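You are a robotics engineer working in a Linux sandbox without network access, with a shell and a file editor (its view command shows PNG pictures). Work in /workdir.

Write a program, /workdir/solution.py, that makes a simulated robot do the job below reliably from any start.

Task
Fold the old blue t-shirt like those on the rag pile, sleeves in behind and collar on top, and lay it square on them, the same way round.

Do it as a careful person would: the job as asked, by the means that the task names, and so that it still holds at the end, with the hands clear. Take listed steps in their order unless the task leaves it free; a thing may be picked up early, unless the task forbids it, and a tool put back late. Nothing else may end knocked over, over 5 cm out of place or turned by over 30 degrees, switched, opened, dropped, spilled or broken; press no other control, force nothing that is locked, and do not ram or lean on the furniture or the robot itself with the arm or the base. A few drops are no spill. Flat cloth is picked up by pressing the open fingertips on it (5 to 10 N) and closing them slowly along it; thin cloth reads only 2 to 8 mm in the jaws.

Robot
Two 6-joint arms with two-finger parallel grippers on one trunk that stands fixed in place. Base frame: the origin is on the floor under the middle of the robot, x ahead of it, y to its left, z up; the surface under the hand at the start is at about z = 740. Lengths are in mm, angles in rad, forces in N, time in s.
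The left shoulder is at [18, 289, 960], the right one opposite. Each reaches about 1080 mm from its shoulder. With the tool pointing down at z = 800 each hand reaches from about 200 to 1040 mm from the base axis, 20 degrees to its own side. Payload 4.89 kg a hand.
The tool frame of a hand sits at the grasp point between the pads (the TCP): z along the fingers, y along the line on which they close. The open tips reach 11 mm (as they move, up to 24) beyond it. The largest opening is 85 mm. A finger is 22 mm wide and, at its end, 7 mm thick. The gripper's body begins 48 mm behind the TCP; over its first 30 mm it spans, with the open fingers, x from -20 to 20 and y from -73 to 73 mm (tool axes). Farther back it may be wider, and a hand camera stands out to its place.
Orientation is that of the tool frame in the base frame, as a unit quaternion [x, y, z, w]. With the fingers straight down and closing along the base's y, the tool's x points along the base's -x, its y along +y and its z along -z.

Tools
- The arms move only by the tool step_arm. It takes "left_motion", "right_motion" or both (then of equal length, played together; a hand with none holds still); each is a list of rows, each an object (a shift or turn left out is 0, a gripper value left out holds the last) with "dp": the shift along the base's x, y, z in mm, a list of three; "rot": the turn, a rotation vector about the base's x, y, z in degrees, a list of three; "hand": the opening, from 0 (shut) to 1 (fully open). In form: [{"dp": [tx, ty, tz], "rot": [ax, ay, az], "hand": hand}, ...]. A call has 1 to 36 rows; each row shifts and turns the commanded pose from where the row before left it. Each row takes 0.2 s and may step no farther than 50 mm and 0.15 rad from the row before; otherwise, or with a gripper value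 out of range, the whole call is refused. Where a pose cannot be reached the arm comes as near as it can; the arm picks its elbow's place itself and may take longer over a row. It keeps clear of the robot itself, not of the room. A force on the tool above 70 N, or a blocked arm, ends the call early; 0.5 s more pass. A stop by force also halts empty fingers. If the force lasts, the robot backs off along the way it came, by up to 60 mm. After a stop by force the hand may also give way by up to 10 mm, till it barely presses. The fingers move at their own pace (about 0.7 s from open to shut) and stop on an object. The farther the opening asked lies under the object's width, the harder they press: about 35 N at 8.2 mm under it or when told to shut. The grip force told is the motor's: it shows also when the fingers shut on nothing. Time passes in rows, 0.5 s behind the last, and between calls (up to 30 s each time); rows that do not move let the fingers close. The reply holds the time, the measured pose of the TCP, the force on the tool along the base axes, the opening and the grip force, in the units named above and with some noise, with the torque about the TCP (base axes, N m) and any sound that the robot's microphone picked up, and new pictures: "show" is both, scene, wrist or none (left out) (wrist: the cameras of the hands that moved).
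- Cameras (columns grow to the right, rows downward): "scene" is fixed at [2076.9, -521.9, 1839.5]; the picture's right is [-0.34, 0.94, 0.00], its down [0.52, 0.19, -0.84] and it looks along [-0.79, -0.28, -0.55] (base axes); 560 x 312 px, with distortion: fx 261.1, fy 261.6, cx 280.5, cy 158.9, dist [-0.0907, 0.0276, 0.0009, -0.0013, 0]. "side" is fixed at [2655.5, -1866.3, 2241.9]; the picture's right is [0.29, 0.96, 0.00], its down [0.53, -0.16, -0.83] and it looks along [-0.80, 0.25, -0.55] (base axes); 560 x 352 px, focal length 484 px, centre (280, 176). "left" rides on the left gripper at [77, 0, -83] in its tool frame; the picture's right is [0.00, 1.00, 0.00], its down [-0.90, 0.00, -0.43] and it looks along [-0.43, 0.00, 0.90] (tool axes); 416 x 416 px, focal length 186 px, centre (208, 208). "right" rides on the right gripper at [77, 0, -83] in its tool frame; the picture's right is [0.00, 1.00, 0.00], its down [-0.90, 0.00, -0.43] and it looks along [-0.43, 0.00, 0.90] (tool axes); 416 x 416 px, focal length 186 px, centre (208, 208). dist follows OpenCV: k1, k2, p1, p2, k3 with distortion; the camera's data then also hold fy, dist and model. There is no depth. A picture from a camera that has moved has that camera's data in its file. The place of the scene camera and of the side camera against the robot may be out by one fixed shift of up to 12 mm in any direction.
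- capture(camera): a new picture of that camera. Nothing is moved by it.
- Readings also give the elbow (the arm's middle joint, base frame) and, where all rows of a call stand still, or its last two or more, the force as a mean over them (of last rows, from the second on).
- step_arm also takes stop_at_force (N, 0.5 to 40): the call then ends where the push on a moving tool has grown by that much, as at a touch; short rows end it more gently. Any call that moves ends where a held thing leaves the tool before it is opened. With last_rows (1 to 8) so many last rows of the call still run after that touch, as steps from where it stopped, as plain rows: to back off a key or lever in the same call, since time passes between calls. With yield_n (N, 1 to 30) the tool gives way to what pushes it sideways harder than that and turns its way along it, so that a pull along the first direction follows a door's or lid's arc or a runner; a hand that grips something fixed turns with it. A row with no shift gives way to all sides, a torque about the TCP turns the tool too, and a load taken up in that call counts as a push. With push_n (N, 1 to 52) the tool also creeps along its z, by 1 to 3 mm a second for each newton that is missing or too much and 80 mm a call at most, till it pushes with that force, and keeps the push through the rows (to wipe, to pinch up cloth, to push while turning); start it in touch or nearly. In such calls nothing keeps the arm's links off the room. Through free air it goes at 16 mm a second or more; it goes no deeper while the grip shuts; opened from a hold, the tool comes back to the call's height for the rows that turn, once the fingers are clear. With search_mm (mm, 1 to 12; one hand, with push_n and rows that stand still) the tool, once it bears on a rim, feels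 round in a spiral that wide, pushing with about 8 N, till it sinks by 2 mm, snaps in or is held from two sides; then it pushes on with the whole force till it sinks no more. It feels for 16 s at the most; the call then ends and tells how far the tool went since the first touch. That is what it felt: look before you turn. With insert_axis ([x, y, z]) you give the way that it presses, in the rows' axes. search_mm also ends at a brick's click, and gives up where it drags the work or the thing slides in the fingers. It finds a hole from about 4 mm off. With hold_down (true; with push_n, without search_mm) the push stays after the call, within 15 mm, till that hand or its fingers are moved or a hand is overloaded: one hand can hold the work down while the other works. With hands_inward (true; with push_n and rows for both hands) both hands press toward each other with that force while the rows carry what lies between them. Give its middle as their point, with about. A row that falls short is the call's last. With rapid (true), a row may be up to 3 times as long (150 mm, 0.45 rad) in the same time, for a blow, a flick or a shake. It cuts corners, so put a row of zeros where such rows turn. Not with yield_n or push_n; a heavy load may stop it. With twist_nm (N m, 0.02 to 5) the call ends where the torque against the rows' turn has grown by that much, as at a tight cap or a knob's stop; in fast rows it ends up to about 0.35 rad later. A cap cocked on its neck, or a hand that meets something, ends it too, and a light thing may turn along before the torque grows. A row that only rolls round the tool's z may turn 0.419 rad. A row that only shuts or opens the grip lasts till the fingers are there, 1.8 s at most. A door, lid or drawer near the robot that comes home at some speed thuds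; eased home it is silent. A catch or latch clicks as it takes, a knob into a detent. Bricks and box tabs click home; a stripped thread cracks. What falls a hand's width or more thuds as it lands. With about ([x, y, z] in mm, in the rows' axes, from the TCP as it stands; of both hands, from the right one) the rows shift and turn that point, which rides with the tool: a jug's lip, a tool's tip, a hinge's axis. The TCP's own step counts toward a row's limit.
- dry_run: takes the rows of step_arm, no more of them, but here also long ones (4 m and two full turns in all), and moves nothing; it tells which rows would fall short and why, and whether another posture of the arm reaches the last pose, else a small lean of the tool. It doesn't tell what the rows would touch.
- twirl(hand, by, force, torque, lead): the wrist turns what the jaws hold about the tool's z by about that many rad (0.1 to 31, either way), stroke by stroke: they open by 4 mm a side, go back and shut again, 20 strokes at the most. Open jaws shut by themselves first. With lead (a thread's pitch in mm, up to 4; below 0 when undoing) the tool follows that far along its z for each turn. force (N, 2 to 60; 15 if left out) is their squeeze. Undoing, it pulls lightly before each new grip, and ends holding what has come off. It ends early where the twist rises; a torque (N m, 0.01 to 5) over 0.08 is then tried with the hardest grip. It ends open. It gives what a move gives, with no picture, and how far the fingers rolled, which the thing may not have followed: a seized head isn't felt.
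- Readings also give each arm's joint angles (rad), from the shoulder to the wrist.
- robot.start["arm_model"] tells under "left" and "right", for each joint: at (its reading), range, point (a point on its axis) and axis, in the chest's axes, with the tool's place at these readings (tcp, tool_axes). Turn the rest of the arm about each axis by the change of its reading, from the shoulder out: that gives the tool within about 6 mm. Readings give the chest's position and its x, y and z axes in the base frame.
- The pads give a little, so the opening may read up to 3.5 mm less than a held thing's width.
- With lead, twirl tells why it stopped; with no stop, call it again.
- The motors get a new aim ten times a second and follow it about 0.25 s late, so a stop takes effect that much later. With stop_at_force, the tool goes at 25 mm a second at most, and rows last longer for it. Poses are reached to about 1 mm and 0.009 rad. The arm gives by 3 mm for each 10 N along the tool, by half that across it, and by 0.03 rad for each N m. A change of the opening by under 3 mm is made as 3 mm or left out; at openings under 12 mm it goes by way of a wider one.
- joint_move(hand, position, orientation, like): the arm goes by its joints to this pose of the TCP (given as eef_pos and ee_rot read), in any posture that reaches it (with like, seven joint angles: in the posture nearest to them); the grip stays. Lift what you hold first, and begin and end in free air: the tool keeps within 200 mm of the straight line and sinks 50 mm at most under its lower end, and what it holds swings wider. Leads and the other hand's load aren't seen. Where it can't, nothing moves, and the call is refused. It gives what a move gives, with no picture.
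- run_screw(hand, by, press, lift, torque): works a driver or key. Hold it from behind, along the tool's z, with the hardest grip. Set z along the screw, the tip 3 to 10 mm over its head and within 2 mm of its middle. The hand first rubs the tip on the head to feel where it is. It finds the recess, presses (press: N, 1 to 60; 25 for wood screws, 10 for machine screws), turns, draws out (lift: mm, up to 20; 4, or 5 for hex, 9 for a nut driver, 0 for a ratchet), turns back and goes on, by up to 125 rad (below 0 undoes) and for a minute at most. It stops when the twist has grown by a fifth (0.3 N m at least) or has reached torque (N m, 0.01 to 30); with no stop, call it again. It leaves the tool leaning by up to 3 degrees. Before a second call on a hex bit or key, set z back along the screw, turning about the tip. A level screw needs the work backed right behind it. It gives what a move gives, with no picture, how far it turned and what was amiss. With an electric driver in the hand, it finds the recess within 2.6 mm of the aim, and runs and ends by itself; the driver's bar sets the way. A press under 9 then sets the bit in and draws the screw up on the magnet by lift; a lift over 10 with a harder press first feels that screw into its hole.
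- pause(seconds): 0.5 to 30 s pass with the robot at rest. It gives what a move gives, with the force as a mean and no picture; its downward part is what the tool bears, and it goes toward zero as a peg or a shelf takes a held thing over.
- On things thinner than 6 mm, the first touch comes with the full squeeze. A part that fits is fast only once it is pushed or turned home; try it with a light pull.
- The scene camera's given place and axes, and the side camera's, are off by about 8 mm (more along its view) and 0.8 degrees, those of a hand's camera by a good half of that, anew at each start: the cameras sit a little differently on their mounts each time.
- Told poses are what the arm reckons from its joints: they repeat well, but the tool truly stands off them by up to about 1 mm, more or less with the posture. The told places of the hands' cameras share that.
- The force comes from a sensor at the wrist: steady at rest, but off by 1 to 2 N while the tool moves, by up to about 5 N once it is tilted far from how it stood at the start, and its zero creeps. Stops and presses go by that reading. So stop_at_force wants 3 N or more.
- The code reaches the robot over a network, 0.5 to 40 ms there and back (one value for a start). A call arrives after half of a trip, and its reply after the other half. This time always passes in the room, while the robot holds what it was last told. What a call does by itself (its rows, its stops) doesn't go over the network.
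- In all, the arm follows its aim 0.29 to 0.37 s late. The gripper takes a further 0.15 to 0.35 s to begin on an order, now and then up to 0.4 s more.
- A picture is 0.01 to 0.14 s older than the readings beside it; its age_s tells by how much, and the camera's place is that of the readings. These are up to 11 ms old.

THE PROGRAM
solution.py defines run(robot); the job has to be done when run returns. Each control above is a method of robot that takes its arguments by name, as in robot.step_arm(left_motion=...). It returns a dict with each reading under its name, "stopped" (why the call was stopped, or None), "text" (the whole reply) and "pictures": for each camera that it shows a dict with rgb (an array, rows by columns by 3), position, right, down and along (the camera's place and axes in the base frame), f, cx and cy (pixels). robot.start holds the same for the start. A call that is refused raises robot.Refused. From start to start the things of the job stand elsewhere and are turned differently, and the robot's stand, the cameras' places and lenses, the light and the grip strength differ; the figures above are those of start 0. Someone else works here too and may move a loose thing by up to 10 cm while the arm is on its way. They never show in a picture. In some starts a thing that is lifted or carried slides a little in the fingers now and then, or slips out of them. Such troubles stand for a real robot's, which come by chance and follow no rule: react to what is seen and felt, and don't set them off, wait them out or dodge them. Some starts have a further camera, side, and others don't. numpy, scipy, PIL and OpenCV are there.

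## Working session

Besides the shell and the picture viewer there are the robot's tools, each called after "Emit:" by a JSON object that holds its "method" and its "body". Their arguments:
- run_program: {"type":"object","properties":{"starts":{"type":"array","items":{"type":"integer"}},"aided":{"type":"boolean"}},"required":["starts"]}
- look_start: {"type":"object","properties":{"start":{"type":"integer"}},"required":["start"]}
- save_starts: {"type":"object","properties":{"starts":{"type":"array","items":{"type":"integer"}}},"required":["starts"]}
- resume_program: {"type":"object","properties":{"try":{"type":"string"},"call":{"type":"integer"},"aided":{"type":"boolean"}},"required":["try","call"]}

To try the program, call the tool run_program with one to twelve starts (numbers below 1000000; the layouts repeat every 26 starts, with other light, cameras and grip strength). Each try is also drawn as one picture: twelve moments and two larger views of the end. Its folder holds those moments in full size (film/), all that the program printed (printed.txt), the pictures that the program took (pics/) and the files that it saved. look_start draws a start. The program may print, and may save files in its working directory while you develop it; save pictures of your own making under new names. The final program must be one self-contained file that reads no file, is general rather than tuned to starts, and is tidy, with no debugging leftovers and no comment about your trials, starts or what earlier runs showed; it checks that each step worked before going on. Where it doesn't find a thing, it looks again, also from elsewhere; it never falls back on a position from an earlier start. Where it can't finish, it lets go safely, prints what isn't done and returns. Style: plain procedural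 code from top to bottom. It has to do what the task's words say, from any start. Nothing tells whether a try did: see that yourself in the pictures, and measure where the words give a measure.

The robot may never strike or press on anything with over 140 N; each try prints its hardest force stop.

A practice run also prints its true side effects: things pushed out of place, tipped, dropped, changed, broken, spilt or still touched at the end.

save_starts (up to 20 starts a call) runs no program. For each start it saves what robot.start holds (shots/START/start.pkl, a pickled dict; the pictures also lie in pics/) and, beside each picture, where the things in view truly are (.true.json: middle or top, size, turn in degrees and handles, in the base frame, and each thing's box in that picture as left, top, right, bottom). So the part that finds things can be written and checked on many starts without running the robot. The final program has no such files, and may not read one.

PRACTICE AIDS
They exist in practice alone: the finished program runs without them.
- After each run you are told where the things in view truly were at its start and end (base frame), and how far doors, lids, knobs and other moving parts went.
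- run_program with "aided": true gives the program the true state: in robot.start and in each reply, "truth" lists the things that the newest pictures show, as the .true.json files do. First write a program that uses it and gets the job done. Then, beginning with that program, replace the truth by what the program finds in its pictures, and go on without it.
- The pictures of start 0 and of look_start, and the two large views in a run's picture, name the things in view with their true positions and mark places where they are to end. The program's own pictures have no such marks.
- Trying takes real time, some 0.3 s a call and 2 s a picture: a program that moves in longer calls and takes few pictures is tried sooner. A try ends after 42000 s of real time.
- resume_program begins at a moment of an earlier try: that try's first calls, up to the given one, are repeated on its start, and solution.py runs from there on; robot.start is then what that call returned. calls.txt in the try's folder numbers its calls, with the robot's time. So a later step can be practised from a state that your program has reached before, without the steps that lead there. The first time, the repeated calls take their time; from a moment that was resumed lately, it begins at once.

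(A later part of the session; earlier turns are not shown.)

```bash
cd /workdir && sed -n 400,800p dev/final.py
```

```text
        pics = go_over(robot, {hand: in_reach(hand, pose((620, y + 110 * side), 1110, -90 * side)) for hand, side in SIDE.items()},
                       {}, "wrist")
        mask, seen = blue_mask(pics, shirt["level"])
        found = mask.sum() * CELL ** 2 > 150 ** 2
        if found and seen[ndimage.binary_dilation(mask, iterations=2)].all():
            line = outline(mask)
            shirt.update(frame=follow(shirt["frame"], shirt["line"], line), line=line)
            return
        y = map_xy()[mask][:, 1].mean() if found else y_next
    raise Trouble("the blue shirt was not found")


def look_at_pile(robot, guess):
    """The pile's top shirt, from two pictures: its frame (middle, way to the collar), outline and height."""
    for offset in ((0, 0), (0, -120), (0, 120), (150, 0), (-150, 0)):
        spots = [guess + offset + [dx, 60] for dx in (-70, 70)]
        pics = [p for spot in spots for p in go_over(robot, {"right": in_reach("right", pose(spot, 1120, 90))}, {}, "wrist")
                if p["hand"] == "right"]
        low, high = [[pale_rectangle([p], BENCH + h) for p in pics] for h in (30, 70)]
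        if all(found is not None for found in low + high):
            a, b = low[0][0] - low[1][0], high[0][0] - high[1][0]
            z = BENCH + 30 + 40 * a @ (a - b) / np.sum((a - b) ** 2)
            found = pale_rectangle(pics[1:], z)
            if found is not None and BENCH < z < BENCH + 150 and np.linalg.norm(a + (b - a) * (z - BENCH - 30) / 40) < 8:
                middle, axis, line = found
                near_end, length, _ = square_up(line, (middle, collar_axis(pics, z, middle, axis)))
                return {"frame": (to_base(near_end, [length / 2, 0]), near_end[1]), "line": line, "top": z + 10}
    raise Trouble("the rag pile was not found")


# ---------------------------------------------------------------- taking hold of cloth

def edge_grip(point, normal, bite, yaw_near, lean=0, tilt=(0, 0)):
    """A grip on the cloth's edge: one finger on the bench just outside it, the other on the cloth, bite inside it.

    The hand may lean sideways for reach. For many layers it is tilted, so that the outer finger still meets the bench.
    """
    return {"point": np.array(point), "normal": normal, "bite": bite, "yaw": yaw_for(normal, yaw_near), "lean": lean, "tilt": tilt}


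def opening(grip):
    return grip["bite"] + 7


def grip_pose(grip, height=0, shut=0):
    """The open hand over its grip, or the partly shut hand on it."""
    gap, tilt = opening(grip) * (1 - shut), np.interp(shut, [0, 1], grip["tilt"]) * (1 - height / 120)
    middle = grip["point"] - grip["normal"] * (grip["bite"] - gap / 2)
    p = pose(middle, 0, grip["yaw"], grip["lean"] * heading(grip["yaw"]) - tilt * grip["normal"])
    return shifted(resting_on(p, BENCH + 3, gap), -height * pointing(p))


def shutting(grip):
    """Rows that bring the outer finger along the bench to the inner one; the fingers are told first, as they are late."""
    rows = [{}] + rows_along([grip_pose(grip, 0, shut) for shut in np.linspace(0, 0.85, 6)]) + [{}]
    return [dict(row, hand=opening(grip) / 85 * max(0, 1 - 0.17 * k)) for k, row in enumerate(rows, 1)]


def within_reach(hand, grip):
    """The grip with as little more lean, and less tilt, as the arm's reach demands."""
    changes = sorted(((lean, less) for lean in range(-36, 37, 2) for less in (0, 3, 5)), key=lambda c: abs(c[0] - grip["lean"]) + 4 * c[1])
    options = [dict(grip, lean=lean, tilt=np.maximum(np.subtract(grip["tilt"], less), 0)) for lean, less in changes]
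    return max(options, key=lambda g: min(0, *[slack(hand, grip_pose(g, height)) for height in (0, 45, 120)]))


def close_outline(pic):
    """Those points of the shirt's outline that a close picture shows, if it still lies as it did."""
    mask, seen = blue_mask([pic], shirt["level"])
    if mask.any():
        line = outline(mask)
        line = line[ndimage.binary_erosion(seen, iterations=3)[tuple(((line - MAP_AT) / CELL).round().astype(int).T)]]
        if len(line) > 40 and np.percentile(cKDTree(shirt["line"]).query(line)[0], 70) < 14:
            return line
    raise Trouble("the shirt is not where it was")


def on_edge(line, grip):
    """The grip, moved along its normal onto the outline."""
    out, side = to_frame((grip["point"], grip["normal"]), line).T
    near = (np.abs(side) < 11) & (np.abs(out) < 22)
    if near.sum() < 12:
        raise Trouble("the shirt's edge is not where it was")
    return dict(grip, point=grip["point"] + np.percentile(out[near], 70) * grip["normal"])


def on_hem_corner(line, grip):
    """The grip, moved onto the side seam next to the hem's corner, however that lies."""
    along = shirt["frame"][1]
    near = line[np.linalg.norm(line - grip["point"], axis=1) < 110]
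    if len(near) < 60:
        raise Trouble("the hem's corner is not where it was")
    diagonal = unit(along + grip["normal"])
    corner = near[near @ diagonal > (near @ diagonal).max() - 1.5].mean(0) + 1.5 * diagonal
    rays = line[np.abs(np.linalg.norm(line - corner, axis=1) - 50) < 5] - corner
    if np.linalg.norm(corner - grip["point"]) > 100 or not len(rays):
        raise Trouble("the hem's corner is not where it was")
    seam = unit(rays[rays @ along < np.min(rays @ along) + 12].mean(0))
    normal = across(seam) * np.sign(across(seam) @ grip["normal"])
    return on_edge(line, dict(grip, point=corner + 17 * seam, normal=normal, yaw=yaw_for(normal, grip["yaw"])))


def holds(hand):
    return state["reply"][hand + "_finger_gap"] > 0.7


def take(robot, grips, find=on_edge):
    """Look closely at the grips, press the fingertips down there and shut the outer finger onto the inner one."""
    pics = go_over(robot, {hand: grip_pose(within_reach(hand, g), 120) for hand, g in grips.items()},
                   {hand: opening(g) for hand, g in grips.items()}, "wrist")
    pics = {pic["hand"]: pic for pic in pics}
    grips = {hand: within_reach(hand, find(close_outline(pics[hand]), g)) for hand, g in grips.items()}
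    move(robot, {hand: [grip_pose(g, 45), grip_pose(g)] for hand, g in grips.items()}, step=30)
    step_arms(robot, {hand: [{}, {}, {}] for hand in grips}, push_n=7)
    step_arms(robot, {hand: shutting(g) for hand, g in grips.items()})
    if not all(map(holds, grips)):
        raise Trouble("the fingers shut on nothing")
    state["trail"] = {hand: [shifted(pose_now(hand), [0, 0, 10])] for hand in grips}
    return grips


def carry(robot, paths, step, show="none"):
    """Carry the cloth on along the paths; where that fails, bring it back to where it was taken."""
    try:
        pics = move(robot, paths, dict.fromkeys(paths, 0), step, show)
        if not all(map(holds, paths)):
            raise Trouble("the shirt slipped out of the fingers")
    except Trouble:
        if any(map(holds, paths)):
            move(robot, state["trail"], step=step)
        raise
    state["trail"] = {hand: path[::-1] + state["trail"][hand] for hand, path in paths.items()}
    return pics


def withdraw(robot):
    step_arms(robot, {hand: [{"hand": 0.5}] + [{"dp": [0, 0, 30]}] * 4 for hand in SIDE})


def let_go(robot, ways, gap, sweep=0, rise=None):
    """Open, stroke the cloth's edge out flat along the given ways, and draw the fingers back.

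    With rise, the stroke runs that much above the level at which the fingers first touch down.
    """
    if rise is not None:
        step_arms(robot, {hand: [{}, {}] for hand in ways}, push_n=4)
    levels = {hand: pose_now(hand)[2] - resting_on(pose_now(hand), 0, 6)[2] for hand in ways}
    step_arms(robot, {hand: [{"hand": gap / 85}] for hand in ways})
    paths = {}
    for hand, way in ways.items():
        stroke = [in_reach(hand, shifted(pose_now(hand), [*(way * sweep * t), 0])) for t in (0.3, 1)]
        if rise is not None:
            stroke = [resting_on(p, levels[hand] + rise, gap) for p in stroke]
        back = shifted(stroke[-1], -40 * pointing(stroke[-1]))
        paths[hand] = stroke + [in_reach(hand, p) for p in (back, shifted(back, [0, 0, 70]))]
    move(robot, paths, step=22)


def fold_path(hand, grip, point, normal, height, lean):
    """Poses that lay the gripped edge over onto a point, to face along normal there, with the cloth hanging slack."""
    start = pose_now(hand)
    way = point - normal * grip["bite"] - start[:2]
    turn = yaw_for(normal, start[3]) - start[3]
    return [in_reach(hand, start + [*(way * on), np.linalg.norm(way) * up + height * t, turn * t, *(-unit(way) * lean * (t - 0.25) / 0.75)])
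            for t, on, up in ((0.25, 0.21, 0.285), (0.5, 0.5, 0.5), (0.75, 0.785, 0.285), (1, 1, 0))]


# ---------------------------------------------------------------- spreading the shirt

def laying_path(frame, hand):
    """From high over the hem's place down to the shoulder's, drawing the hanging shirt toward the robot."""
    side = SIDE[hand]
    return [pose(to_base(frame, [u, 180 * side]), BENCH + h, bearing(frame[1]) - 90 * side, frame[1] * lean)
            for u, h, lean in ((477, 458, 45), (503, 425, 50), (278, 175, 50), (128, 45, 50), (78, 15, 50))]


def choose_place(pile):
    """Where to spread the shirt: on the bench, with room for a hand beside the pile and behind the hem, and well in reach."""
    shape, tree = ring(shirt_shape(), 8), cKDTree(pile["line"])

    def has_room(frame):
        pts = to_base(frame, shape)
        return (pts[:, 0].min() > state["near"] + 12 and to_base(frame, [HEM[0], 0])[0] < state["far"] - 85
                and tree.query(pts)[0].min() > 50 and np.abs(to_frame(pile["frame"], pts)).max(1).min() > 100)

    def ease(frame):
        at_hem = [slack(hand, grip_pose(dict(grip, lean=20))) for hand, grip in hem_grips(frame, HEM[0] + 14).items()]
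        at_collar = [slack(hand, laying_path(frame, hand)[-1]) + 20 for hand in SIDE]
        return min(at_hem + at_collar) - abs(bearing(frame[1]))

    rows = [[(np.array([x, y]), heading(turn)) for y in range(20, 300, 4)] for x in range(360, 500, 4) for turn in range(0, -15, -2)]
    places = list(filter(None, (next(filter(has_room, row), None) for row in rows)))
    if not places:
        raise Trouble("there is no room to spread the shirt")
    return max(places, key=ease)


def lies_flat(place):
    model = ring(shirt_shape(), 6)
    gap = cKDTree(shirt["line"]).query(to_base(shirt["frame"], model))[0]
    return gap[np.abs(model[:, 1]) < 180].max() < 26 and gap.max() < 60 and shirt["frame"][1] @ place[1] > 0.9


def spread(robot, place):
    """Lift the shirt by the upper edges of its sleeves and lay it down on its front."""
    line = shirt["line"]
    tips = find_sleeves(line)
    if tips is None:
        raise Trouble("the sleeves were not found")
    edges = []
    for tip, way in zip(tips, (1, -1)):
        before, point, after = line[(tip + way * 110 + np.array([-20, 0, 20])) % len(line)]
        edges.append((point, -across(unit(after - before))))
    edges.sort(key=lambda edge: -edge[0][1])
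    take(robot, {hand: edge_grip(*edge, 30, -90 * side) for (hand, side), edge in zip(SIDE.items(), edges)})
    paths = {}
    for hand, side in SIDE.items():
        raised = pose(to_base(place, [250, 160 * side]), BENCH + 290, bearing(place[1]) - 90 * side)
        paths[hand] = [shifted(pose_now(hand), [0, 0, 45])] + [in_reach(hand, p) for p in [raised] + laying_path(place, hand)]
    carry(robot, {hand: path[:3] for hand, path in paths.items()}, 40)
    carry(robot, {hand: path[3:] for hand, path in paths.items()}, 35)
    let_go(robot, dict.fromkeys(SIDE, -place[1]), 34)
    shirt.update(frame=place, line=to_base(place, ring(shirt_shape())))


# ---------------------------------------------------------------- folding it

def side_of(hand):
    """The outline as (along, outward) on that hand's side."""
    return to_frame(shirt["frame"], shirt["line"]) * [1, SIDE[hand]]


def fold_in(robot, hand, point, normal, bite, goal, find=on_edge):
    """Take the shirt's edge at a point and lay it where the goal is mirrored in the line of the fold; all as (along, outward)."""
    frame, flip = shirt["frame"], np.array([1, SIDE[hand]])
    grip = take(robot, {hand: edge_grip(to_base(frame, point * flip), to_base((0, frame[1]), normal * flip), bite, 0)}, find)[hand]
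    path = fold_path(hand, grip, to_base(frame, [goal[0], 2 * HALF_WIDTH - goal[1]] * flip),
                     to_base((0, frame[1]), normal * flip * [1, -1]), 13, 25)
    carry(robot, {hand: path}, 30)
    let_go(robot, {hand: -SIDE[hand] * across(frame[1])}, 28, sweep=20)


def sleeve_is_in(hand):
    along, out = side_of(hand).T
    return out[along < 200].max(initial=0) < 175


def fold_sleeve(robot, hand):
    edge, normal = side_of(hand), unit([-0.2, 1])
    edge = edge[edge[:, 0] < 230]
    tip = edge[edge @ normal > (edge @ normal).max() - 2].mean(0)
    fold_in(robot, hand, tip, normal, 24, tip + 4 * normal)


def flank_is_in(hand):
    along, out = side_of(hand).T
    return out[along > 300].max(initial=0) < 135


def fold_flank(robot, hand):
    fold_in(robot, hand, HEM - [35, 0], np.array([0, 1]), 20, HEM - [17, 0], on_hem_corner)


def end_grips(frame, u, way, bite, tilt, apart):
    """Grips on an end of the folded shirt, near its corners, with the wrists leaning apart."""
    return {hand: edge_grip(to_base(frame, [u, GRIP_ACROSS * side]), way * frame[1], bite, -90 * side, apart, tilt)
            for hand, side in SIDE.items()}


def hem_grips(frame, u):
    return end_grips(frame, u, 1, bite=40, tilt=(6, 6), apart=8)


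def folded_shape(expected_length):
    """Frame, length and width of the shirt, if it is as long and wide as the folds so far should have left it."""
    frame, length, width = square_up(shirt["line"], shirt["frame"])
    if abs(length - expected_length) > 50 or abs(width - 2 * HALF_WIDTH) > 50:
        raise Trouble(f"the shirt lies out of shape, {length:.0f} by {width:.0f} mm")
    return frame, length, width


def is_halved():
    return np.ptp(to_frame(shirt["frame"], shirt["line"])[:, 0]) < 290


def fold_half(robot):
    """Fold the hem onto the shoulders."""
    frame, length, width = folded_shape(HEM[0])
    grips = take(robot, hem_grips(frame, length - 8))
    paths = {hand: fold_path(hand, grips[hand], to_base(frame, [22, GRIP_ACROSS * side]), -frame[1], 20, 30) for hand, side in SIDE.items()}
    carry(robot, {hand: path[:2] for hand, path in paths.items()}, 35)
    carry(robot, {hand: path[2:] for hand, path in paths.items()}, 35)
    let_go(robot, dict.fromkeys(SIDE, -frame[1]), 26, sweep=60)
    shirt.update(frame=frame, line=to_base(frame, ring(np.array([[0, 1], [0, -1], [1, -1], [1, 1]]) * [length / 2, width / 2])))


# ---------------------------------------------------------------- laying it on the pile

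def over(frame, hand, u, z):
    """The pose of one of the two hands that hold the folded shirt's end."""
    side = SIDE[hand]
    return in_reach(hand, pose(to_base(frame, [u, GRIP_ACROSS * side]), z, bearing(frame[1]) - 90 * side, -2 * side * across(frame[1])))


def check_pile(pics, pile):
    """Follow the pile, if the pictures show that it has been moved."""
    found = pale_rectangle(pics, pile["top"] - 10)
    if found is not None:
        frame = follow(pile["frame"], pile["line"], found[2])
        line = to_base(frame, to_frame(pile["frame"], pile["line"]))
        if np.linalg.norm(line - pile["line"], axis=1).max() > 15:
            pile.update(frame=frame, line=line)


def is_on(pile):
    return np.linalg.norm(shirt["line"].mean(0) - pile["frame"][0]) < 120


def turn_onto_pile(robot, pile):
    """Lift the folded shirt by its open end and draw it over the pile, so that it comes to lie collar up."""
    frame, length, _ = folded_shape(HEM[0] / 2)
    pile.update(look_at_pile(robot, pile["frame"][0]))
    take(robot, end_grips(frame, 8, -1, bite=47, tilt=(13, 26), apart=2))
    held = {hand: to_frame(frame, pose_now(hand)[:2])[0] for hand in SIDE}
    hang, first, top = length - np.mean(list(held.values())), -length / 2 - 20, pile["top"]
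    carry(robot, {hand: [over(frame, hand, u + 0.4 * hang, BENCH + 0.55 * hang), over(frame, hand, u + 0.7 * hang, top + hang + 25)]
                  for hand, u in held.items()}, 35)
    check_pile(carry(robot, {hand: [over(pile["frame"], hand, first, top + hang + 25)] for hand in SIDE}, 35, "wrist"), pile)
    paths = {}
    for hand, u in held.items():
        last = length / 2 - u + 2
        way = ((first, hang + 25), (first, hang - 10), (first + 0.4 * hang, 0.75 * hang), (last - 0.25 * hang, 0.3 * hang), (last, 0))
        paths[hand] = [over(pile["frame"], hand, along, top + height) for along, height in way]
        paths[hand][-1] = resting_on(paths[hand][-1], top + 18, 6)
    carry(robot, {hand: path[:2] for hand, path in paths.items()}, 35)
    carry(robot, {hand: path[2:] for hand, path in paths.items()}, 28)
    let_go(robot, dict.fromkeys(SIDE, pile["frame"][1]), 26, sweep=60, rise=4)
    shirt.update(frame=pile["frame"], line=pile["line"], level=top + 12)


def off_edges(pile):
    """How far the worst of the shirt's four edges lies from that of the pile."""
    own, other = to_frame(pile["frame"], shirt["line"]), to_frame(pile["frame"], pile["line"])
    return np.abs([own.min(0) - other.min(0), own.max(0) - other.max(0)]).max()


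# ---------------------------------------------------------------- the job

def work(robot, what, is_done, step, *args):
    """Take a step and look at the shirt again, till that part of the job is done."""
    for _ in range(3):
        if is_done(*args):
            return
        try:
            step(robot, *args)
        except Trouble as trouble:
            print(f"While {what}: {trouble}.")
            withdraw(robot)
        look_at_shirt(robot)
    if not is_done(*args):
        raise Trouble(f"{what} did not work")


def do_job(robot):
    survey(robot)
    pile = look_at_pile(robot, np.array([580.0, -370.0]))
    place = choose_place(pile)
    shirt.update(frame=place, line=to_base(place, ring(shirt_shape())), level=BENCH + 4)
    look_at_shirt(robot)
    work(robot, "spreading the shirt", lies_flat, spread, place)
    for hand in SIDE:
        work(robot, f"folding the {hand} sleeve in", sleeve_is_in, fold_sleeve, hand)
        work(robot, f"folding the {hand} side in", flank_is_in, fold_flank, hand)
    work(robot, "folding the shirt in half", is_halved, fold_half)
    work(robot, "laying the shirt on the pile", is_on, turn_onto_pile, pile)
    print(f"The shirt lies folded on the pile, within {off_edges(pile):.0f} mm of its edges.")


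def run(robot):
    state.update(reply=robot.start, mount={hand: np.zeros(6) for hand in SIDE}, wood={})
    try:
        do_job(robot)
    except Trouble as trouble:
        print(f"The job is not done: {trouble}.")
        withdraw(robot)
```

```bash
cd /workdir && cat dev/hook2.py; cat dev/mk.sh; cat dev/mock.py; ls runs | tail -20
```

```text
# ================================================================ development only
import os, re, time, pickle, traceback, sys
np.set_printoptions(precision=1, suppress=True, linewidth=250)
START = int(re.search(r"start(\d+)", os.getcwd()).group(1)) if "start" in os.getcwd() else 0
LOG = open("log.txt", "w") if "runs" in os.getcwd() else sys.stdout
T0 = time.time(); N = [0]
import builtins; _print = builtins.print
def print(*a, **k):
    _print(*a, **k)
    if "file" not in k: _print("!!", *a, file=LOG, flush=True)
def note(tag, *a):
    print("##", tag, *[np.round(x, 2) if isinstance(x, float) else (x[0].round(1), round(float(bearing(x[1])), 1)) if isinstance(x, tuple) else x for x in a], file=LOG, flush=True)
    pickle.dump(dict(N[-1], mount=state["mount"], wood=state["wood"], near=state["near"], far=state.get("far"), shirt=dict(shirt), pile=state.get("pile")), open(tag + ".pkl", "wb"))
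def after(name, f):
    old = globals()[name]
    def new(*a, **k):
        r = old(*a, **k); f(r, *a); return r
    globals()[name] = new
after("choose_place", lambda r, p: (state.update(pile=p), note("pile", p["frame"], p["top"], "[0] near", state["near"], state["far"], "place", r)))
after("look_at_pile", lambda r, *a: "pile" in state and note("pile2", r["frame"], r["top"], "[0]"))
after("lies_flat", lambda r, p: r and note("flat", shirt["frame"]))
after("folded_shape", lambda r, L: note("strip" if L > 300 else "packet", *r))
after("check_pile", lambda r, pics, p: print("   pile now", p["frame"], file=LOG))
after("take", lambda r, *a: print("   grips", [(g["lean"], g["tilt"], g["point"]) for g in r.values()], file=LOG))
after("flank_is_in", lambda r, h: print("   flank?", [int(side_of(h)[np.abs(side_of(h)[:, 0] - u) < 25, 1].max(initial=0)) for u in range(50, 470, 50)], file=LOG))
after("off_edges", lambda r, p: note("final", to_frame(p["frame"], shirt["line"]).min(0), to_frame(p["frame"], shirt["line"]).max(0)))
class Spy:
    def __init__(self, r): self.r = r; self.start = r.start; self.Refused = r.Refused
    def __getattr__(self, k): return getattr(self.r, k)
    def step_arm(self, **k):
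        want = k.get("show", "none")
        who = [f.name for f in traceback.extract_stack() if f.name not in ("step_arm", "step_arms", "move", "go_over", "<module>", "<listcomp>", "fold_in", "new")][-2:]
        if want == "none" and who[0] in VERBOSE: k["show"] = "wrist"
        r = self.r.step_arm(**k); N[0] += 1
        extra = [l[:170] for l in r["text"].split("\n") if l.strip() and not l.startswith(("clock", "left_", "right_", "chest", "left joints", "right joints", "truth"))]
        print(N[0], "/".join(who), f"t={r['clock']:.1f} real={time.time() - T0:.0f}", *[f"{h[0]}{np.round(r[h + '_eef_pos']).astype(int).tolist()} F{r[h + '_force'][2]} gap{r[h + '_finger_gap']} g{r[h + '_grip_force']:.0f}" for h in SIDE if h + "_motion" in k], r["stopped"] or "", *extra, file=LOG, flush=True)
        if r["pictures"]:
            N[1:] = [r]; pickle.dump(r, open(f"c{N[0]:03d}.pkl", "wb"))
        return r
VERBOSE = ("spread", "fold_sleeve", "fold_flank", "fold_half", "turn_onto_pile", "nudge")
_run = run
def run(robot):
    try: _run(Spy(robot))
    except Exception as e:
        traceback.print_exc(file=LOG); LOG.flush(); print("FAILED", e)
cd /workdir; cat dev/final.py dev/hook2.py $1 > solution.py; python3 -c "import ast;ast.parse(open('solution.py').read())"; python3 -m pyflakes solution.py 2>/dev/null; date
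# kinematic run of dev/final.py with the pictures of a recorded try
import sys,pickle,traceback
exec(open('/workdir/dev/final.py').read())
d='/workdir/runs/'+sys.argv[1]; L=[l.split() for l in open(d+'/log.txt') if l.split()[0].isdigit()]
keep=[int(l[0]) for i,l in enumerate(L) if l[1].endswith(('survey','look_at_pile','look_at_shirt')) or (l[1].endswith('/take') and L[i-1][1]!=l[1]) or (l[1]=='turn_onto_pile/carry' and L[i-1][1]==l[1] and L[i-2][1]!=l[1])]
class M:
    class Refused(Exception): pass
    def __init__(s):
        s.start=pickle.load(open(f'/workdir/shots/{int(sys.argv[1].split("start")[1])%26}/start.pkl','rb')); s.r={k:v for k,v in s.start.items() if k!='pictures'}; s.r['stopped']=None; s.start['pictures']={}
    def step_arm(s,**k):
        for h in SIDE:
            rows=k.get(h+'_motion',[]); assert len(rows)<=36
            for row in rows:
                assert np.linalg.norm(row.get('dp',[0]))<=50 and np.linalg.norm(row.get('rot',[0]))<=8.59,row
                s.r[h+'_eef_pos']=(np.array(s.r[h+'_eef_pos'])+row.get('dp',0)).tolist(); s.r[h+'_ee_rot']=(Rot.from_rotvec(row.get('rot',[0,0,0]),degrees=True)*Rot.from_quat(s.r[h+'_ee_rot'])).as_quat().tolist()
        s.r['pictures']=pickle.load(open(f'{d}/c{keep.pop(0):03d}.pkl','rb'))['pictures'] if k.get('show')=='wrist' else {}
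        state['reply']=s.r; who=[f.name for f in traceback.extract_stack() if f.name not in ("step_arm","step_arms","move","go_over","<module>","<listcomp>","fold_in")][-2:]
        low=min(slack(h,pose_now(h)) for h in SIDE)
        if low<0 or who[0] in sys.argv[2:]: print('/'.join(who),len(k.get('left_motion',k.get('right_motion'))),*[f"{h[0]}{pose_now(h).round().astype(int).tolist()} {slack(h,pose_now(h)):.0f}" for h in SIDE if h+'_motion' in k])
        return s.r
run(M())
016_start445
017_start445
018_start28
018_start34
018_start35
018_start38
018_start41
018_start46
019_start27
019_start33
019_start37
019_start44
019_start54
019_start72
020_start31
020_start43
020_start48
020_start60
020_start80
020_start98
```

```bash
cd /workdir && cat dev/t12.py; python3 dev/t12.py 020 2>&1 | tail -70; grep -v '^   flank' runs/020_start98/log.txt | cut -c1-220 | sed -n 1,80p
```

```text
import sys,pickle,glob,collections
exec(open('/workdir/dev/p1.py').read()+open('/workdir/dev/p2.py').read())
out=collections.defaultdict(list)
for run in sys.argv[1:]:
  for d in sorted(glob.glob('/workdir/runs/%s_*'%run)):
    L=[l.split() for l in open(d+'/log.txt') if l.split()[0].isdigit()]
    for i,l in enumerate(L):
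        if l[1].endswith('/take') and i>=3 and all(x[1]==l[1] for x in L[i-3:i]):
            a,b=[pickle.load(open(f'{d}/c{int(x[0]):03d}.pkl','rb')) for x in L[i-1:i+1]]
            for h in SIDE:
                if not any(t.startswith(h[0]+'[') for t in l): continue
                hs=[]
                for r in(a,b):
                    state['reply']=r; p=pose_now(h); hs.append(p[2]-resting_on(p,BENCH,r[h+'_finger_gap'])[2])
                g=b[h+'_finger_gap']
                if L[i+1][1].endswith('carry'): g=pickle.load(open(f'{d}/c{int(L[i+1][0]):03d}.pkl','rb'))[h+'_finger_gap']
                out[l[1]].append((round(hs[0],1),round(hs[1],1),g,d.split('start')[-1]+h[0]))
for k,v in out.items(): print(k,' '.join(f'{s}:{a}/{b}>{g}' for a,b,g,s in sorted(v)),'\n')
spread/take 48l:2.2/1.6>2.4 80l:2.6/2.3>3.5 48r:2.7/1.9>3.3 43l:2.7/2.0>4.0 60l:2.9/2.1>2.9 98l:3.2/2.2>3.2 31l:3.2/2.3>3.2 80r:3.3/2.0>3.1 60r:3.5/2.7>3.2 98r:3.6/2.5>4.0 31r:3.9/2.7>3.2 43r:4.7/3.4>4.0 

fold_sleeve/take 48l:2.3/1.5>2.4 80r:2.8/2.1>2.1 43l:2.8/2.2>2.8 98r:2.8/2.2>3.2 60l:2.8/2.3>2.0 31r:2.9/2.6>2.0 80l:3.0/1.8>2.4 31l:3.1/2.2>2.0 60r:3.2/2.1>2.0 98l:3.2/2.2>2.8 48r:3.7/2.7>4.5 43r:4.4/3.7>3.6 

fold_flank/take 48r:2.1/1.4>2.7 48l:2.2/1.6>2.7 43l:2.7/2.2>2.8 60l:2.9/2.2>2.3 80l:3.2/2.2>2.4 31l:3.3/2.5>1.5 98r:4.0/2.6>2.4 60r:4.0/3.0>3.2 80r:4.2/3.5>3.5 31r:4.2/3.8>2.4 43r:5.4/4.7>3.2 98l:5.8/4.8>2.8 98l:6.1/5.1>0.0 

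fold_half/take 48l:0.1/1.4>3.9 48r:0.4/1.2>5.7 43l:0.8/1.1>4.4 31l:0.8/2.2>4.3 80l:0.9/2.0>3.8 80r:1.1/1.3>4.5 60l:1.2/2.1>4.3 60r:1.6/2.4>4.1 31r:1.8/2.8>3.6 43r:2.6/3.3>6.0 

turn_onto_pile/take 48r:0.4/0.9>6.3 48l:0.5/1.9>6.0 43l:0.6/0.9>7.2 60l:0.7/2.1>6.4 31l:0.7/2.3>7.6 80l:0.8/1.7>7.7 80r:1.0/2.8>6.6 60r:1.1/1.7>7.5 31r:1.4/3.6>6.9 43r:1.9/2.8>6.8 

1 do_job/survey t=2.5 real=4 l[481, 260, 1164] F-0.2 gap85.2 g0 r[481, -260, 1164] F-0.5 gap85.2 g0 
2 do_job/survey t=5.4 real=8 l[599, 330, 1044] F-0.4 gap85.2 g0 r[599, -331, 1045] F-0.4 gap85.2 g0 
3 do_job/survey t=7.4 real=12 l[620, 124, 1134] F-0.3 gap85.2 g0 r[619, -124, 1134] F-0.3 gap85.2 g0 
4 do_job/look_at_pile t=12.4 real=24 l[500, 440, 1004] F-0.2 gap85.2 g0 r[510, -310, 1145] F0.3 gap85.2 g0 
5 do_job/look_at_pile t=13.8 real=27 l[500, 440, 1004] F0.2 gap85.2 g0 r[651, -311, 1144] F-0.5 gap85.2 g0 
## pile (array([ 619.2, -332. ]), -3.7) 797.57 [0] near 436.0 1134.0 place (array([456, 104]), -6.0)
6 do_job/look_at_shirt t=17.3 real=34 l[620, 189, 1134] F-0.3 gap85.2 g0 r[620, -30, 1134] F-0.1 gap85.2 g0 
7 spread/take t=20.7 real=39 l[715, 78, 885] F-0.2 gap37.2 g0 r[793, -88, 884] F-0.2 gap37.6 g0 
8 spread/take t=22.7 real=55 l[713, 79, 765] F1.1 gap37.2 g1 r[793, -87, 765] F4.3 gap37.6 g1 
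9 spread/take t=24.0 real=82 l[713, 79, 765] F5.8 gap37.2 g1 r[793, -87, 765] F6.1 gap37.6 g1 
10 spread/take t=26.4 real=141 l[704, 67, 766] F6.8 gap4.0 g22 r[779, -88, 766] F4.0 gap4.0 g13 
   grips [(0, array([0, 0]), array([721. ,  86.8])), (0, array([0, 0]), array([804.9, -87.1]))]
11 spread/carry t=31.1 real=311 l[931, 234, 1213] F-0.6 gap3.2 g36 r[893, -123, 1212] F-0.4 gap4.0 g12 
12 spread/carry t=36.6 real=425 l[534, 277, 769] F0.5 gap3.2 g37 r[496, -81, 770] F0.6 gap4.0 g12 
13 spread/let_go t=38.0 real=451 l[535, 277, 770] F2.9 gap34.8 g0 r[496, -81, 771] F2.9 gap34.0 g0 
14 spread/let_go t=40.3 real=472 l[504, 280, 865] F0.2 gap34.4 g0 r[465, -78, 866] F0.0 gap34.0 g0 
15 work/look_at_shirt t=42.7 real=477 l[619, 189, 1134] F-0.3 gap85.2 g0 r[620, -31, 1134] F-0.4 gap85.2 g0 
## flat (array([457.4, 107.5]), -7.8)
16 fold_sleeve/take t=46.6 real=484 l[601, 356, 885] F0.0 gap30.8 g0 r[500, -440, 1004] F-0.2 gap85.2 g0 
17 fold_sleeve/take t=48.5 real=492 l[601, 355, 766] F1.6 gap30.8 g0 
18 fold_sleeve/take t=49.7 real=511 l[601, 355, 766] F6.0 gap30.8 g0 
19 fold_sleeve/take t=52.1 real=551 l[602, 343, 766] F4.6 gap2.8 g4 
   grips [(0, array([0, 0]), array([600.1, 364.1]))]
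20 fold_sleeve/carry t=56.0 real=605 l[558, 35, 775] F0.3 gap2.8 g5 
21 fold_sleeve/let_go t=57.2 real=623 l[558, 35, 775] F0.3 gap28.0 g0 
22 fold_sleeve/let_go t=59.5 real=637 l[553, -2, 882] F-0.2 gap28.0 g0 
23 work/look_at_shirt t=63.1 real=642 l[620, 188, 1134] F-0.2 gap85.2 g0 r[620, -34, 1134] F-0.1 gap85.2 g0 
24 fold_flank/take t=67.3 real=649 l[915, 212, 886] F0.3 gap26.8 g0 r[500, -439, 1004] F0.2 gap85.2 g0 
25 fold_flank/take t=69.1 real=661 l[918, 180, 769] F6.6 gap27.2 g1 
26 fold_flank/take t=70.4 real=683 l[918, 180, 769] F6.6 gap27.2 g1 
27 fold_flank/take t=72.8 real=723 l[918, 169, 769] F4.0 gap0.0 g0 
!! While folding the left side in: the fingers shut on nothing.
28 work/withdraw t=76.4 real=759 l[918, 169, 886] F-0.1 gap42.0 g0 r[500, -439, 1124] F-0.7 gap43.2 g0 
29 work/look_at_shirt t=80.0 real=765 l[620, 139, 1134] F-0.2 gap85.2 g0 r[620, -80, 1134] F-0.9 gap85.2 g0 
30 fold_flank/take t=83.5 real=771 l[916, 213, 885] F0.3 gap26.4 g0 r[500, -440, 1004] F0.1 gap85.2 g0 
31 fold_flank/take t=85.3 real=780 l[925, 175, 769] F5.8 gap26.8 g0 
32 fold_flank/take t=86.6 real=795 l[925, 176, 769] F8.5 gap26.8 g1 
33 fold_flank/take t=89.0 real=831 l[922, 165, 769] F6.3 gap2.8 g11 
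   grips [(0, array([0, 0]), array([926.2, 182.1]))]
34 fold_flank/carry t=91.1 real=861 l[914, 92, 778] F0.5 gap2.8 g10 
35 fold_flank/let_go t=92.5 real=878 l[914, 92, 778] F0.6 gap27.6 g0 
36 fold_flank/let_go t=94.8 real=896 l[903, 57, 884] F-0.1 gap27.6 g0 
37 work/look_at_shirt t=98.8 real=902 l[619, 141, 1134] F0.3 gap85.2 g0 r[620, -79, 1134] F-0.2 gap85.2 g0 
38 fold_sleeve/take t=102.9 real=909 l[500, 441, 1005] F0.3 gap85.2 g0 r[546, -167, 885] F0.0 gap31.6 g0 
39 fold_sleeve/take t=104.8 real=916 r[545, -166, 766] F2.6 gap31.2 g0 
40 fold_sleeve/take t=106.0 real=932 r[545, -166, 765] F6.9 gap31.6 g1 
41 fold_sleeve/take t=108.4 real=978 r[549, -153, 766] F5.2 gap3.2 g5 
   grips [(0, array([0, 0]), array([ 542. , -174.3]))]
42 fold_sleeve/carry t=113.1 real=1069 r[588, 139, 775] F0.3 gap3.2 g4 
43 fold_sleeve/let_go t=114.4 real=1084 r[588, 138, 775] F-0.1 gap28.0 g0 
44 fold_sleeve/let_go t=116.6 real=1104 r[593, 175, 881] F-0.4 gap28.0 g0 
45 work/look_at_shirt t=120.7 real=1112 l[619, 131, 1135] F-0.4 gap85.2 g0 r[620, -90, 1134] F-0.4 gap85.2 g0 
46 fold_flank/take t=125.2 real=1122 l[500, 440, 1003] F0.3 gap85.2 g0 r[870, -116, 887] F0.0 gap26.8 g0 
47 fold_flank/take t=127.2 real=1134 r[862, -100, 767] F5.8 gap27.2 g0 
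48 fold_flank/take t=128.4 real=1151 r[862, -100, 767] F6.6 gap27.2 g0 
49 fold_flank/take t=130.9 real=1187 r[868, -91, 767] F2.8 gap2.8 g37 
   grips [(0, array([0, 0]), array([ 858.4, -105.8]))]
50 fold_flank/carry t=134.0 real=1232 r[899, -4, 777] F0.3 gap2.4 g37 
51 fold_flank/let_go t=135.2 real=1246 r[900, -4, 776] F0.2 gap27.6 g0 
52 fold_flank/let_go t=137.4 real=1264 r[891, 22, 884] F-0.5 gap27.6 g0 
53 work/look_at_shirt t=140.9 real=1270 l[621, 172, 1134] F0.1 gap85.2 g0 r[619, -47, 1134] F0.4 gap85.2 g0 
## strip (array([453.6, 116.7]), -10.5) 504.99 207.86
54 fold_half/take t=143.9 real=1277 l[945, 175, 874] F0.2 gap47.2 g0 r[905, -85, 880] F0.4 gap47.2 g0  left hand out of reach, approached as far as the arm can: row 10 (row 10: joint 3 at its end (1 is at the shoulder); 
!! While folding the shirt in half: the shirt's edge is not where it was.
55 work/withdraw t=145.7 real=1280 l[943, 175, 894] F-0.1 gap42.4 g0 r[905, -85, 911] F-0.4 gap42.4 g0  left hand out of reach, approached as far as the arm can: row 2 (row 2: joint 3 at its end (1 is at the shoulder); s
56 work/look_at_shirt t=149.1 real=1287 l[621, 180, 1133] F-0.3 gap85.2 g0 r[621, -39, 1134] F0.2 gap85.2 g0 
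## strip (array([453.7, 116.8]), -10.4) 504.26 207.83
57 fold_half/take t=153.1 real=1293 l[946, 177, 873] F-0.4 gap47.2 g0 r[904, -84, 882] F0.5 gap47.2 g0  left hand out of reach, approached as far as the arm can: row 10 (row 10: joint 3 at its end (1 is at the shoulder);
!! While folding the shirt in half: the shirt's edge is not where it was.
58 work/withdraw t=155.2 real=1296 l[944, 177, 893] F-0.3 gap42.4 g0 r[904, -84, 911] F0.5 gap43.2 g0  left hand out of reach, approached as far as the arm can: row 2 (row 2: joint 3 at its end (1 is at the shoulder); sh
59 work/look_at_shirt t=158.7 real=1301 l[620, 181, 1134] F-0.5 gap84.8 g0 r[621, -39, 1134] F0.3 gap85.2 g0 
## strip (array([453.7, 116.8]), -10.4) 504.37 207.71
60 fold_half/take t=162.7 real=1307 l[946, 176, 873] F-0.4 gap46.8 g0 r[903, -83, 882] F-0.5 gap47.2 g0  left hand out of reach, approached as far as the arm can: row 10 (row 10: joint 3 at its end (1 is at the shoulder)
!! While folding the shirt in half: the shirt's edge is not where it was.
61 work/withdraw t=165.1 real=1310 l[944, 176, 893] F-0.5 gap42.8 g0 r[904, -83, 911] F0.8 gap42.4 g0  left hand out of reach, approached as far as the arm can: row 2 (row 2: joint 3 at its end (1 is at the shoulder); sh
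62 work/look_at_shirt t=168.5 real=1315 l[620, 181, 1134] F-0.4 gap85.2 g0 r[621, -40, 1134] F0.2 gap85.2 g0 
!! The job is not done: folding the shirt in half did not work.
63 run/withdraw t=171.8 real=1320 l[619, 181, 1255] F-0.6 gap43.2 g0 r[620, -40, 1255] F-0.3 gap42.8 g0 
```

```bash
cd /workdir && cat dev/stages.py | head -40; cat dev/raw.py; python3 dev/raw.py 4 1.5 0,230,60,360 020:98:c015:l 020:98:c024:l 020:98:c030:l 020:98:c037:l 020:98:c053:lr 020:98:c054:lr
```

```text
import sys; sys.path.insert(0,'/workdir/dev')
from t5 import *
from sheet import rundirs
def load(d,name):
    r=pickle.load(open(f'{d}/{name}.pkl','rb')); 
    if 'mount' not in r: q=pickle.load(open(f'{d}/pile.pkl','rb')); r.update({k:q[k] for k in('mount','wood','near')})
    state.update(mount=r['mount'],wood=r['wood'],near=r['near']); return r,[dict(p,hand=h) for h,p in r['pictures'].items() if h in SIDE]
def view(pics,z,frame,u0,u1,v0,v1,res):
    xy=to_base(frame,np.moveaxis(np.mgrid[u0:u1:res,v0:v1:res],0,-1)); out=np.zeros((*xy.shape[:2],3),'u1'); near=np.full(xy.shape[:2],np.inf)
    for p in pics:
        u,v=np.moveaxis(to_pixel(p,xy,z).clip(-9,9999).astype('f4'),-1,0); seen=(u>0)&(u<415)&(v>0)&(v<232); a=np.linalg.norm(xy-p['position'][:2],axis=-1); b=seen&(a<near)
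        im=cv2.remap(p['rgb'],u,v,cv2.INTER_CUBIC).astype('f4')*115/np.exp(state['wood'][p['hand']][1]+0.25); out[b]=im.clip(0,255)[b]; near[b]=a[b]
    return out
def tr(r): return {t['name']:t for t in (r['truth']['things'] if isinstance(r['truth'],dict) else r['truth'])} if 'truth' in r else {}
if __name__=='__main__':
    rows=[]; res=float(sys.argv[2]) if len(sys.argv)>2 else 1.5
    for d in rundirs(sys.argv[1]):
        if len(sys.argv)>3 and d.split('start')[-1] not in sys.argv[3].split(','): continue
        row=[]; H=len(np.arange(-30,510,res))
        for name,z,box in(('flat',743,(-30,510,-290,290)),('strip',748,(-30,510,-170,170)),('packet',755,(-30,510,-170,170)),('final',815,(-270,270,-190,190))):
            try:
                r,pics=load(d,name); l=[x for x in open(d+'/log.txt') if x.startswith('## '+('pile' if name=='final' else 'flat'))][0]
                import re; n=[float(x) for x in re.findall(r'-?\d+\.?\d*',l)]; fr=(np.array(n[:2]),heading(n[2])); im=view(pics,z,fr,*box,res)
                u0,v0=box[0],box[2]; hw=(122,107) if name=='final' else None
                if hw: cv2.rectangle(im,(int((-hw[1]-v0)/res),int((-hw[0]-u0)/res)),(int((hw[1]-v0)/res),int((hw[0]-u0)/res)),(255,80,80),1)
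                cv2.putText(im,f"top{tr(r).get('blue t-shirt',{}).get('top_z','')}",(3,H-5),0,0.45,(255,255,0),1)
            except (FileNotFoundError,IndexError): im=np.zeros((H,len(np.arange(box[2],box[3],res)),3),'u1')
            row.append(im)
        im=np.hstack(row); cv2.putText(im,d.split('start')[-1],(3,13),0,0.5,(255,255,0),1); rows.append(im)
    sheet(rows,2 if len(rows)>3 else 1)
import sys,pickle,cv2,numpy as np
sys.path.insert(0,'/workdir/dev')
from sheet import sheet
# raw.py cols scale r0,r1,c0,c1 run:start:name:cams ...
sc=float(sys.argv[2]); r0,r1,c0,c1=map(int,sys.argv[3].split(',')); ims=[]
for a in sys.argv[4:]:
    run,s,name,cam=a.split(':'); r=pickle.load(open(f'/workdir/runs/{run}_start{s}/{name}.pkl','rb'))
    for k,p in r['pictures'].items():
        if k[0] in cam and k in('left','right'):
            im=p['rgb'][r0:r1,c0:c1]; im=cv2.resize(np.clip(im*(100/im.mean()),0,255).astype('u1'),None,fx=sc,fy=sc,interpolation=cv2.INTER_CUBIC); cv2.putText(im,f'{s}:{name}:{k[0]}',(3,13),0,0.45,(255,255,0),1); ims.append(im)
sheet(ims,int(sys.argv[1]))
```

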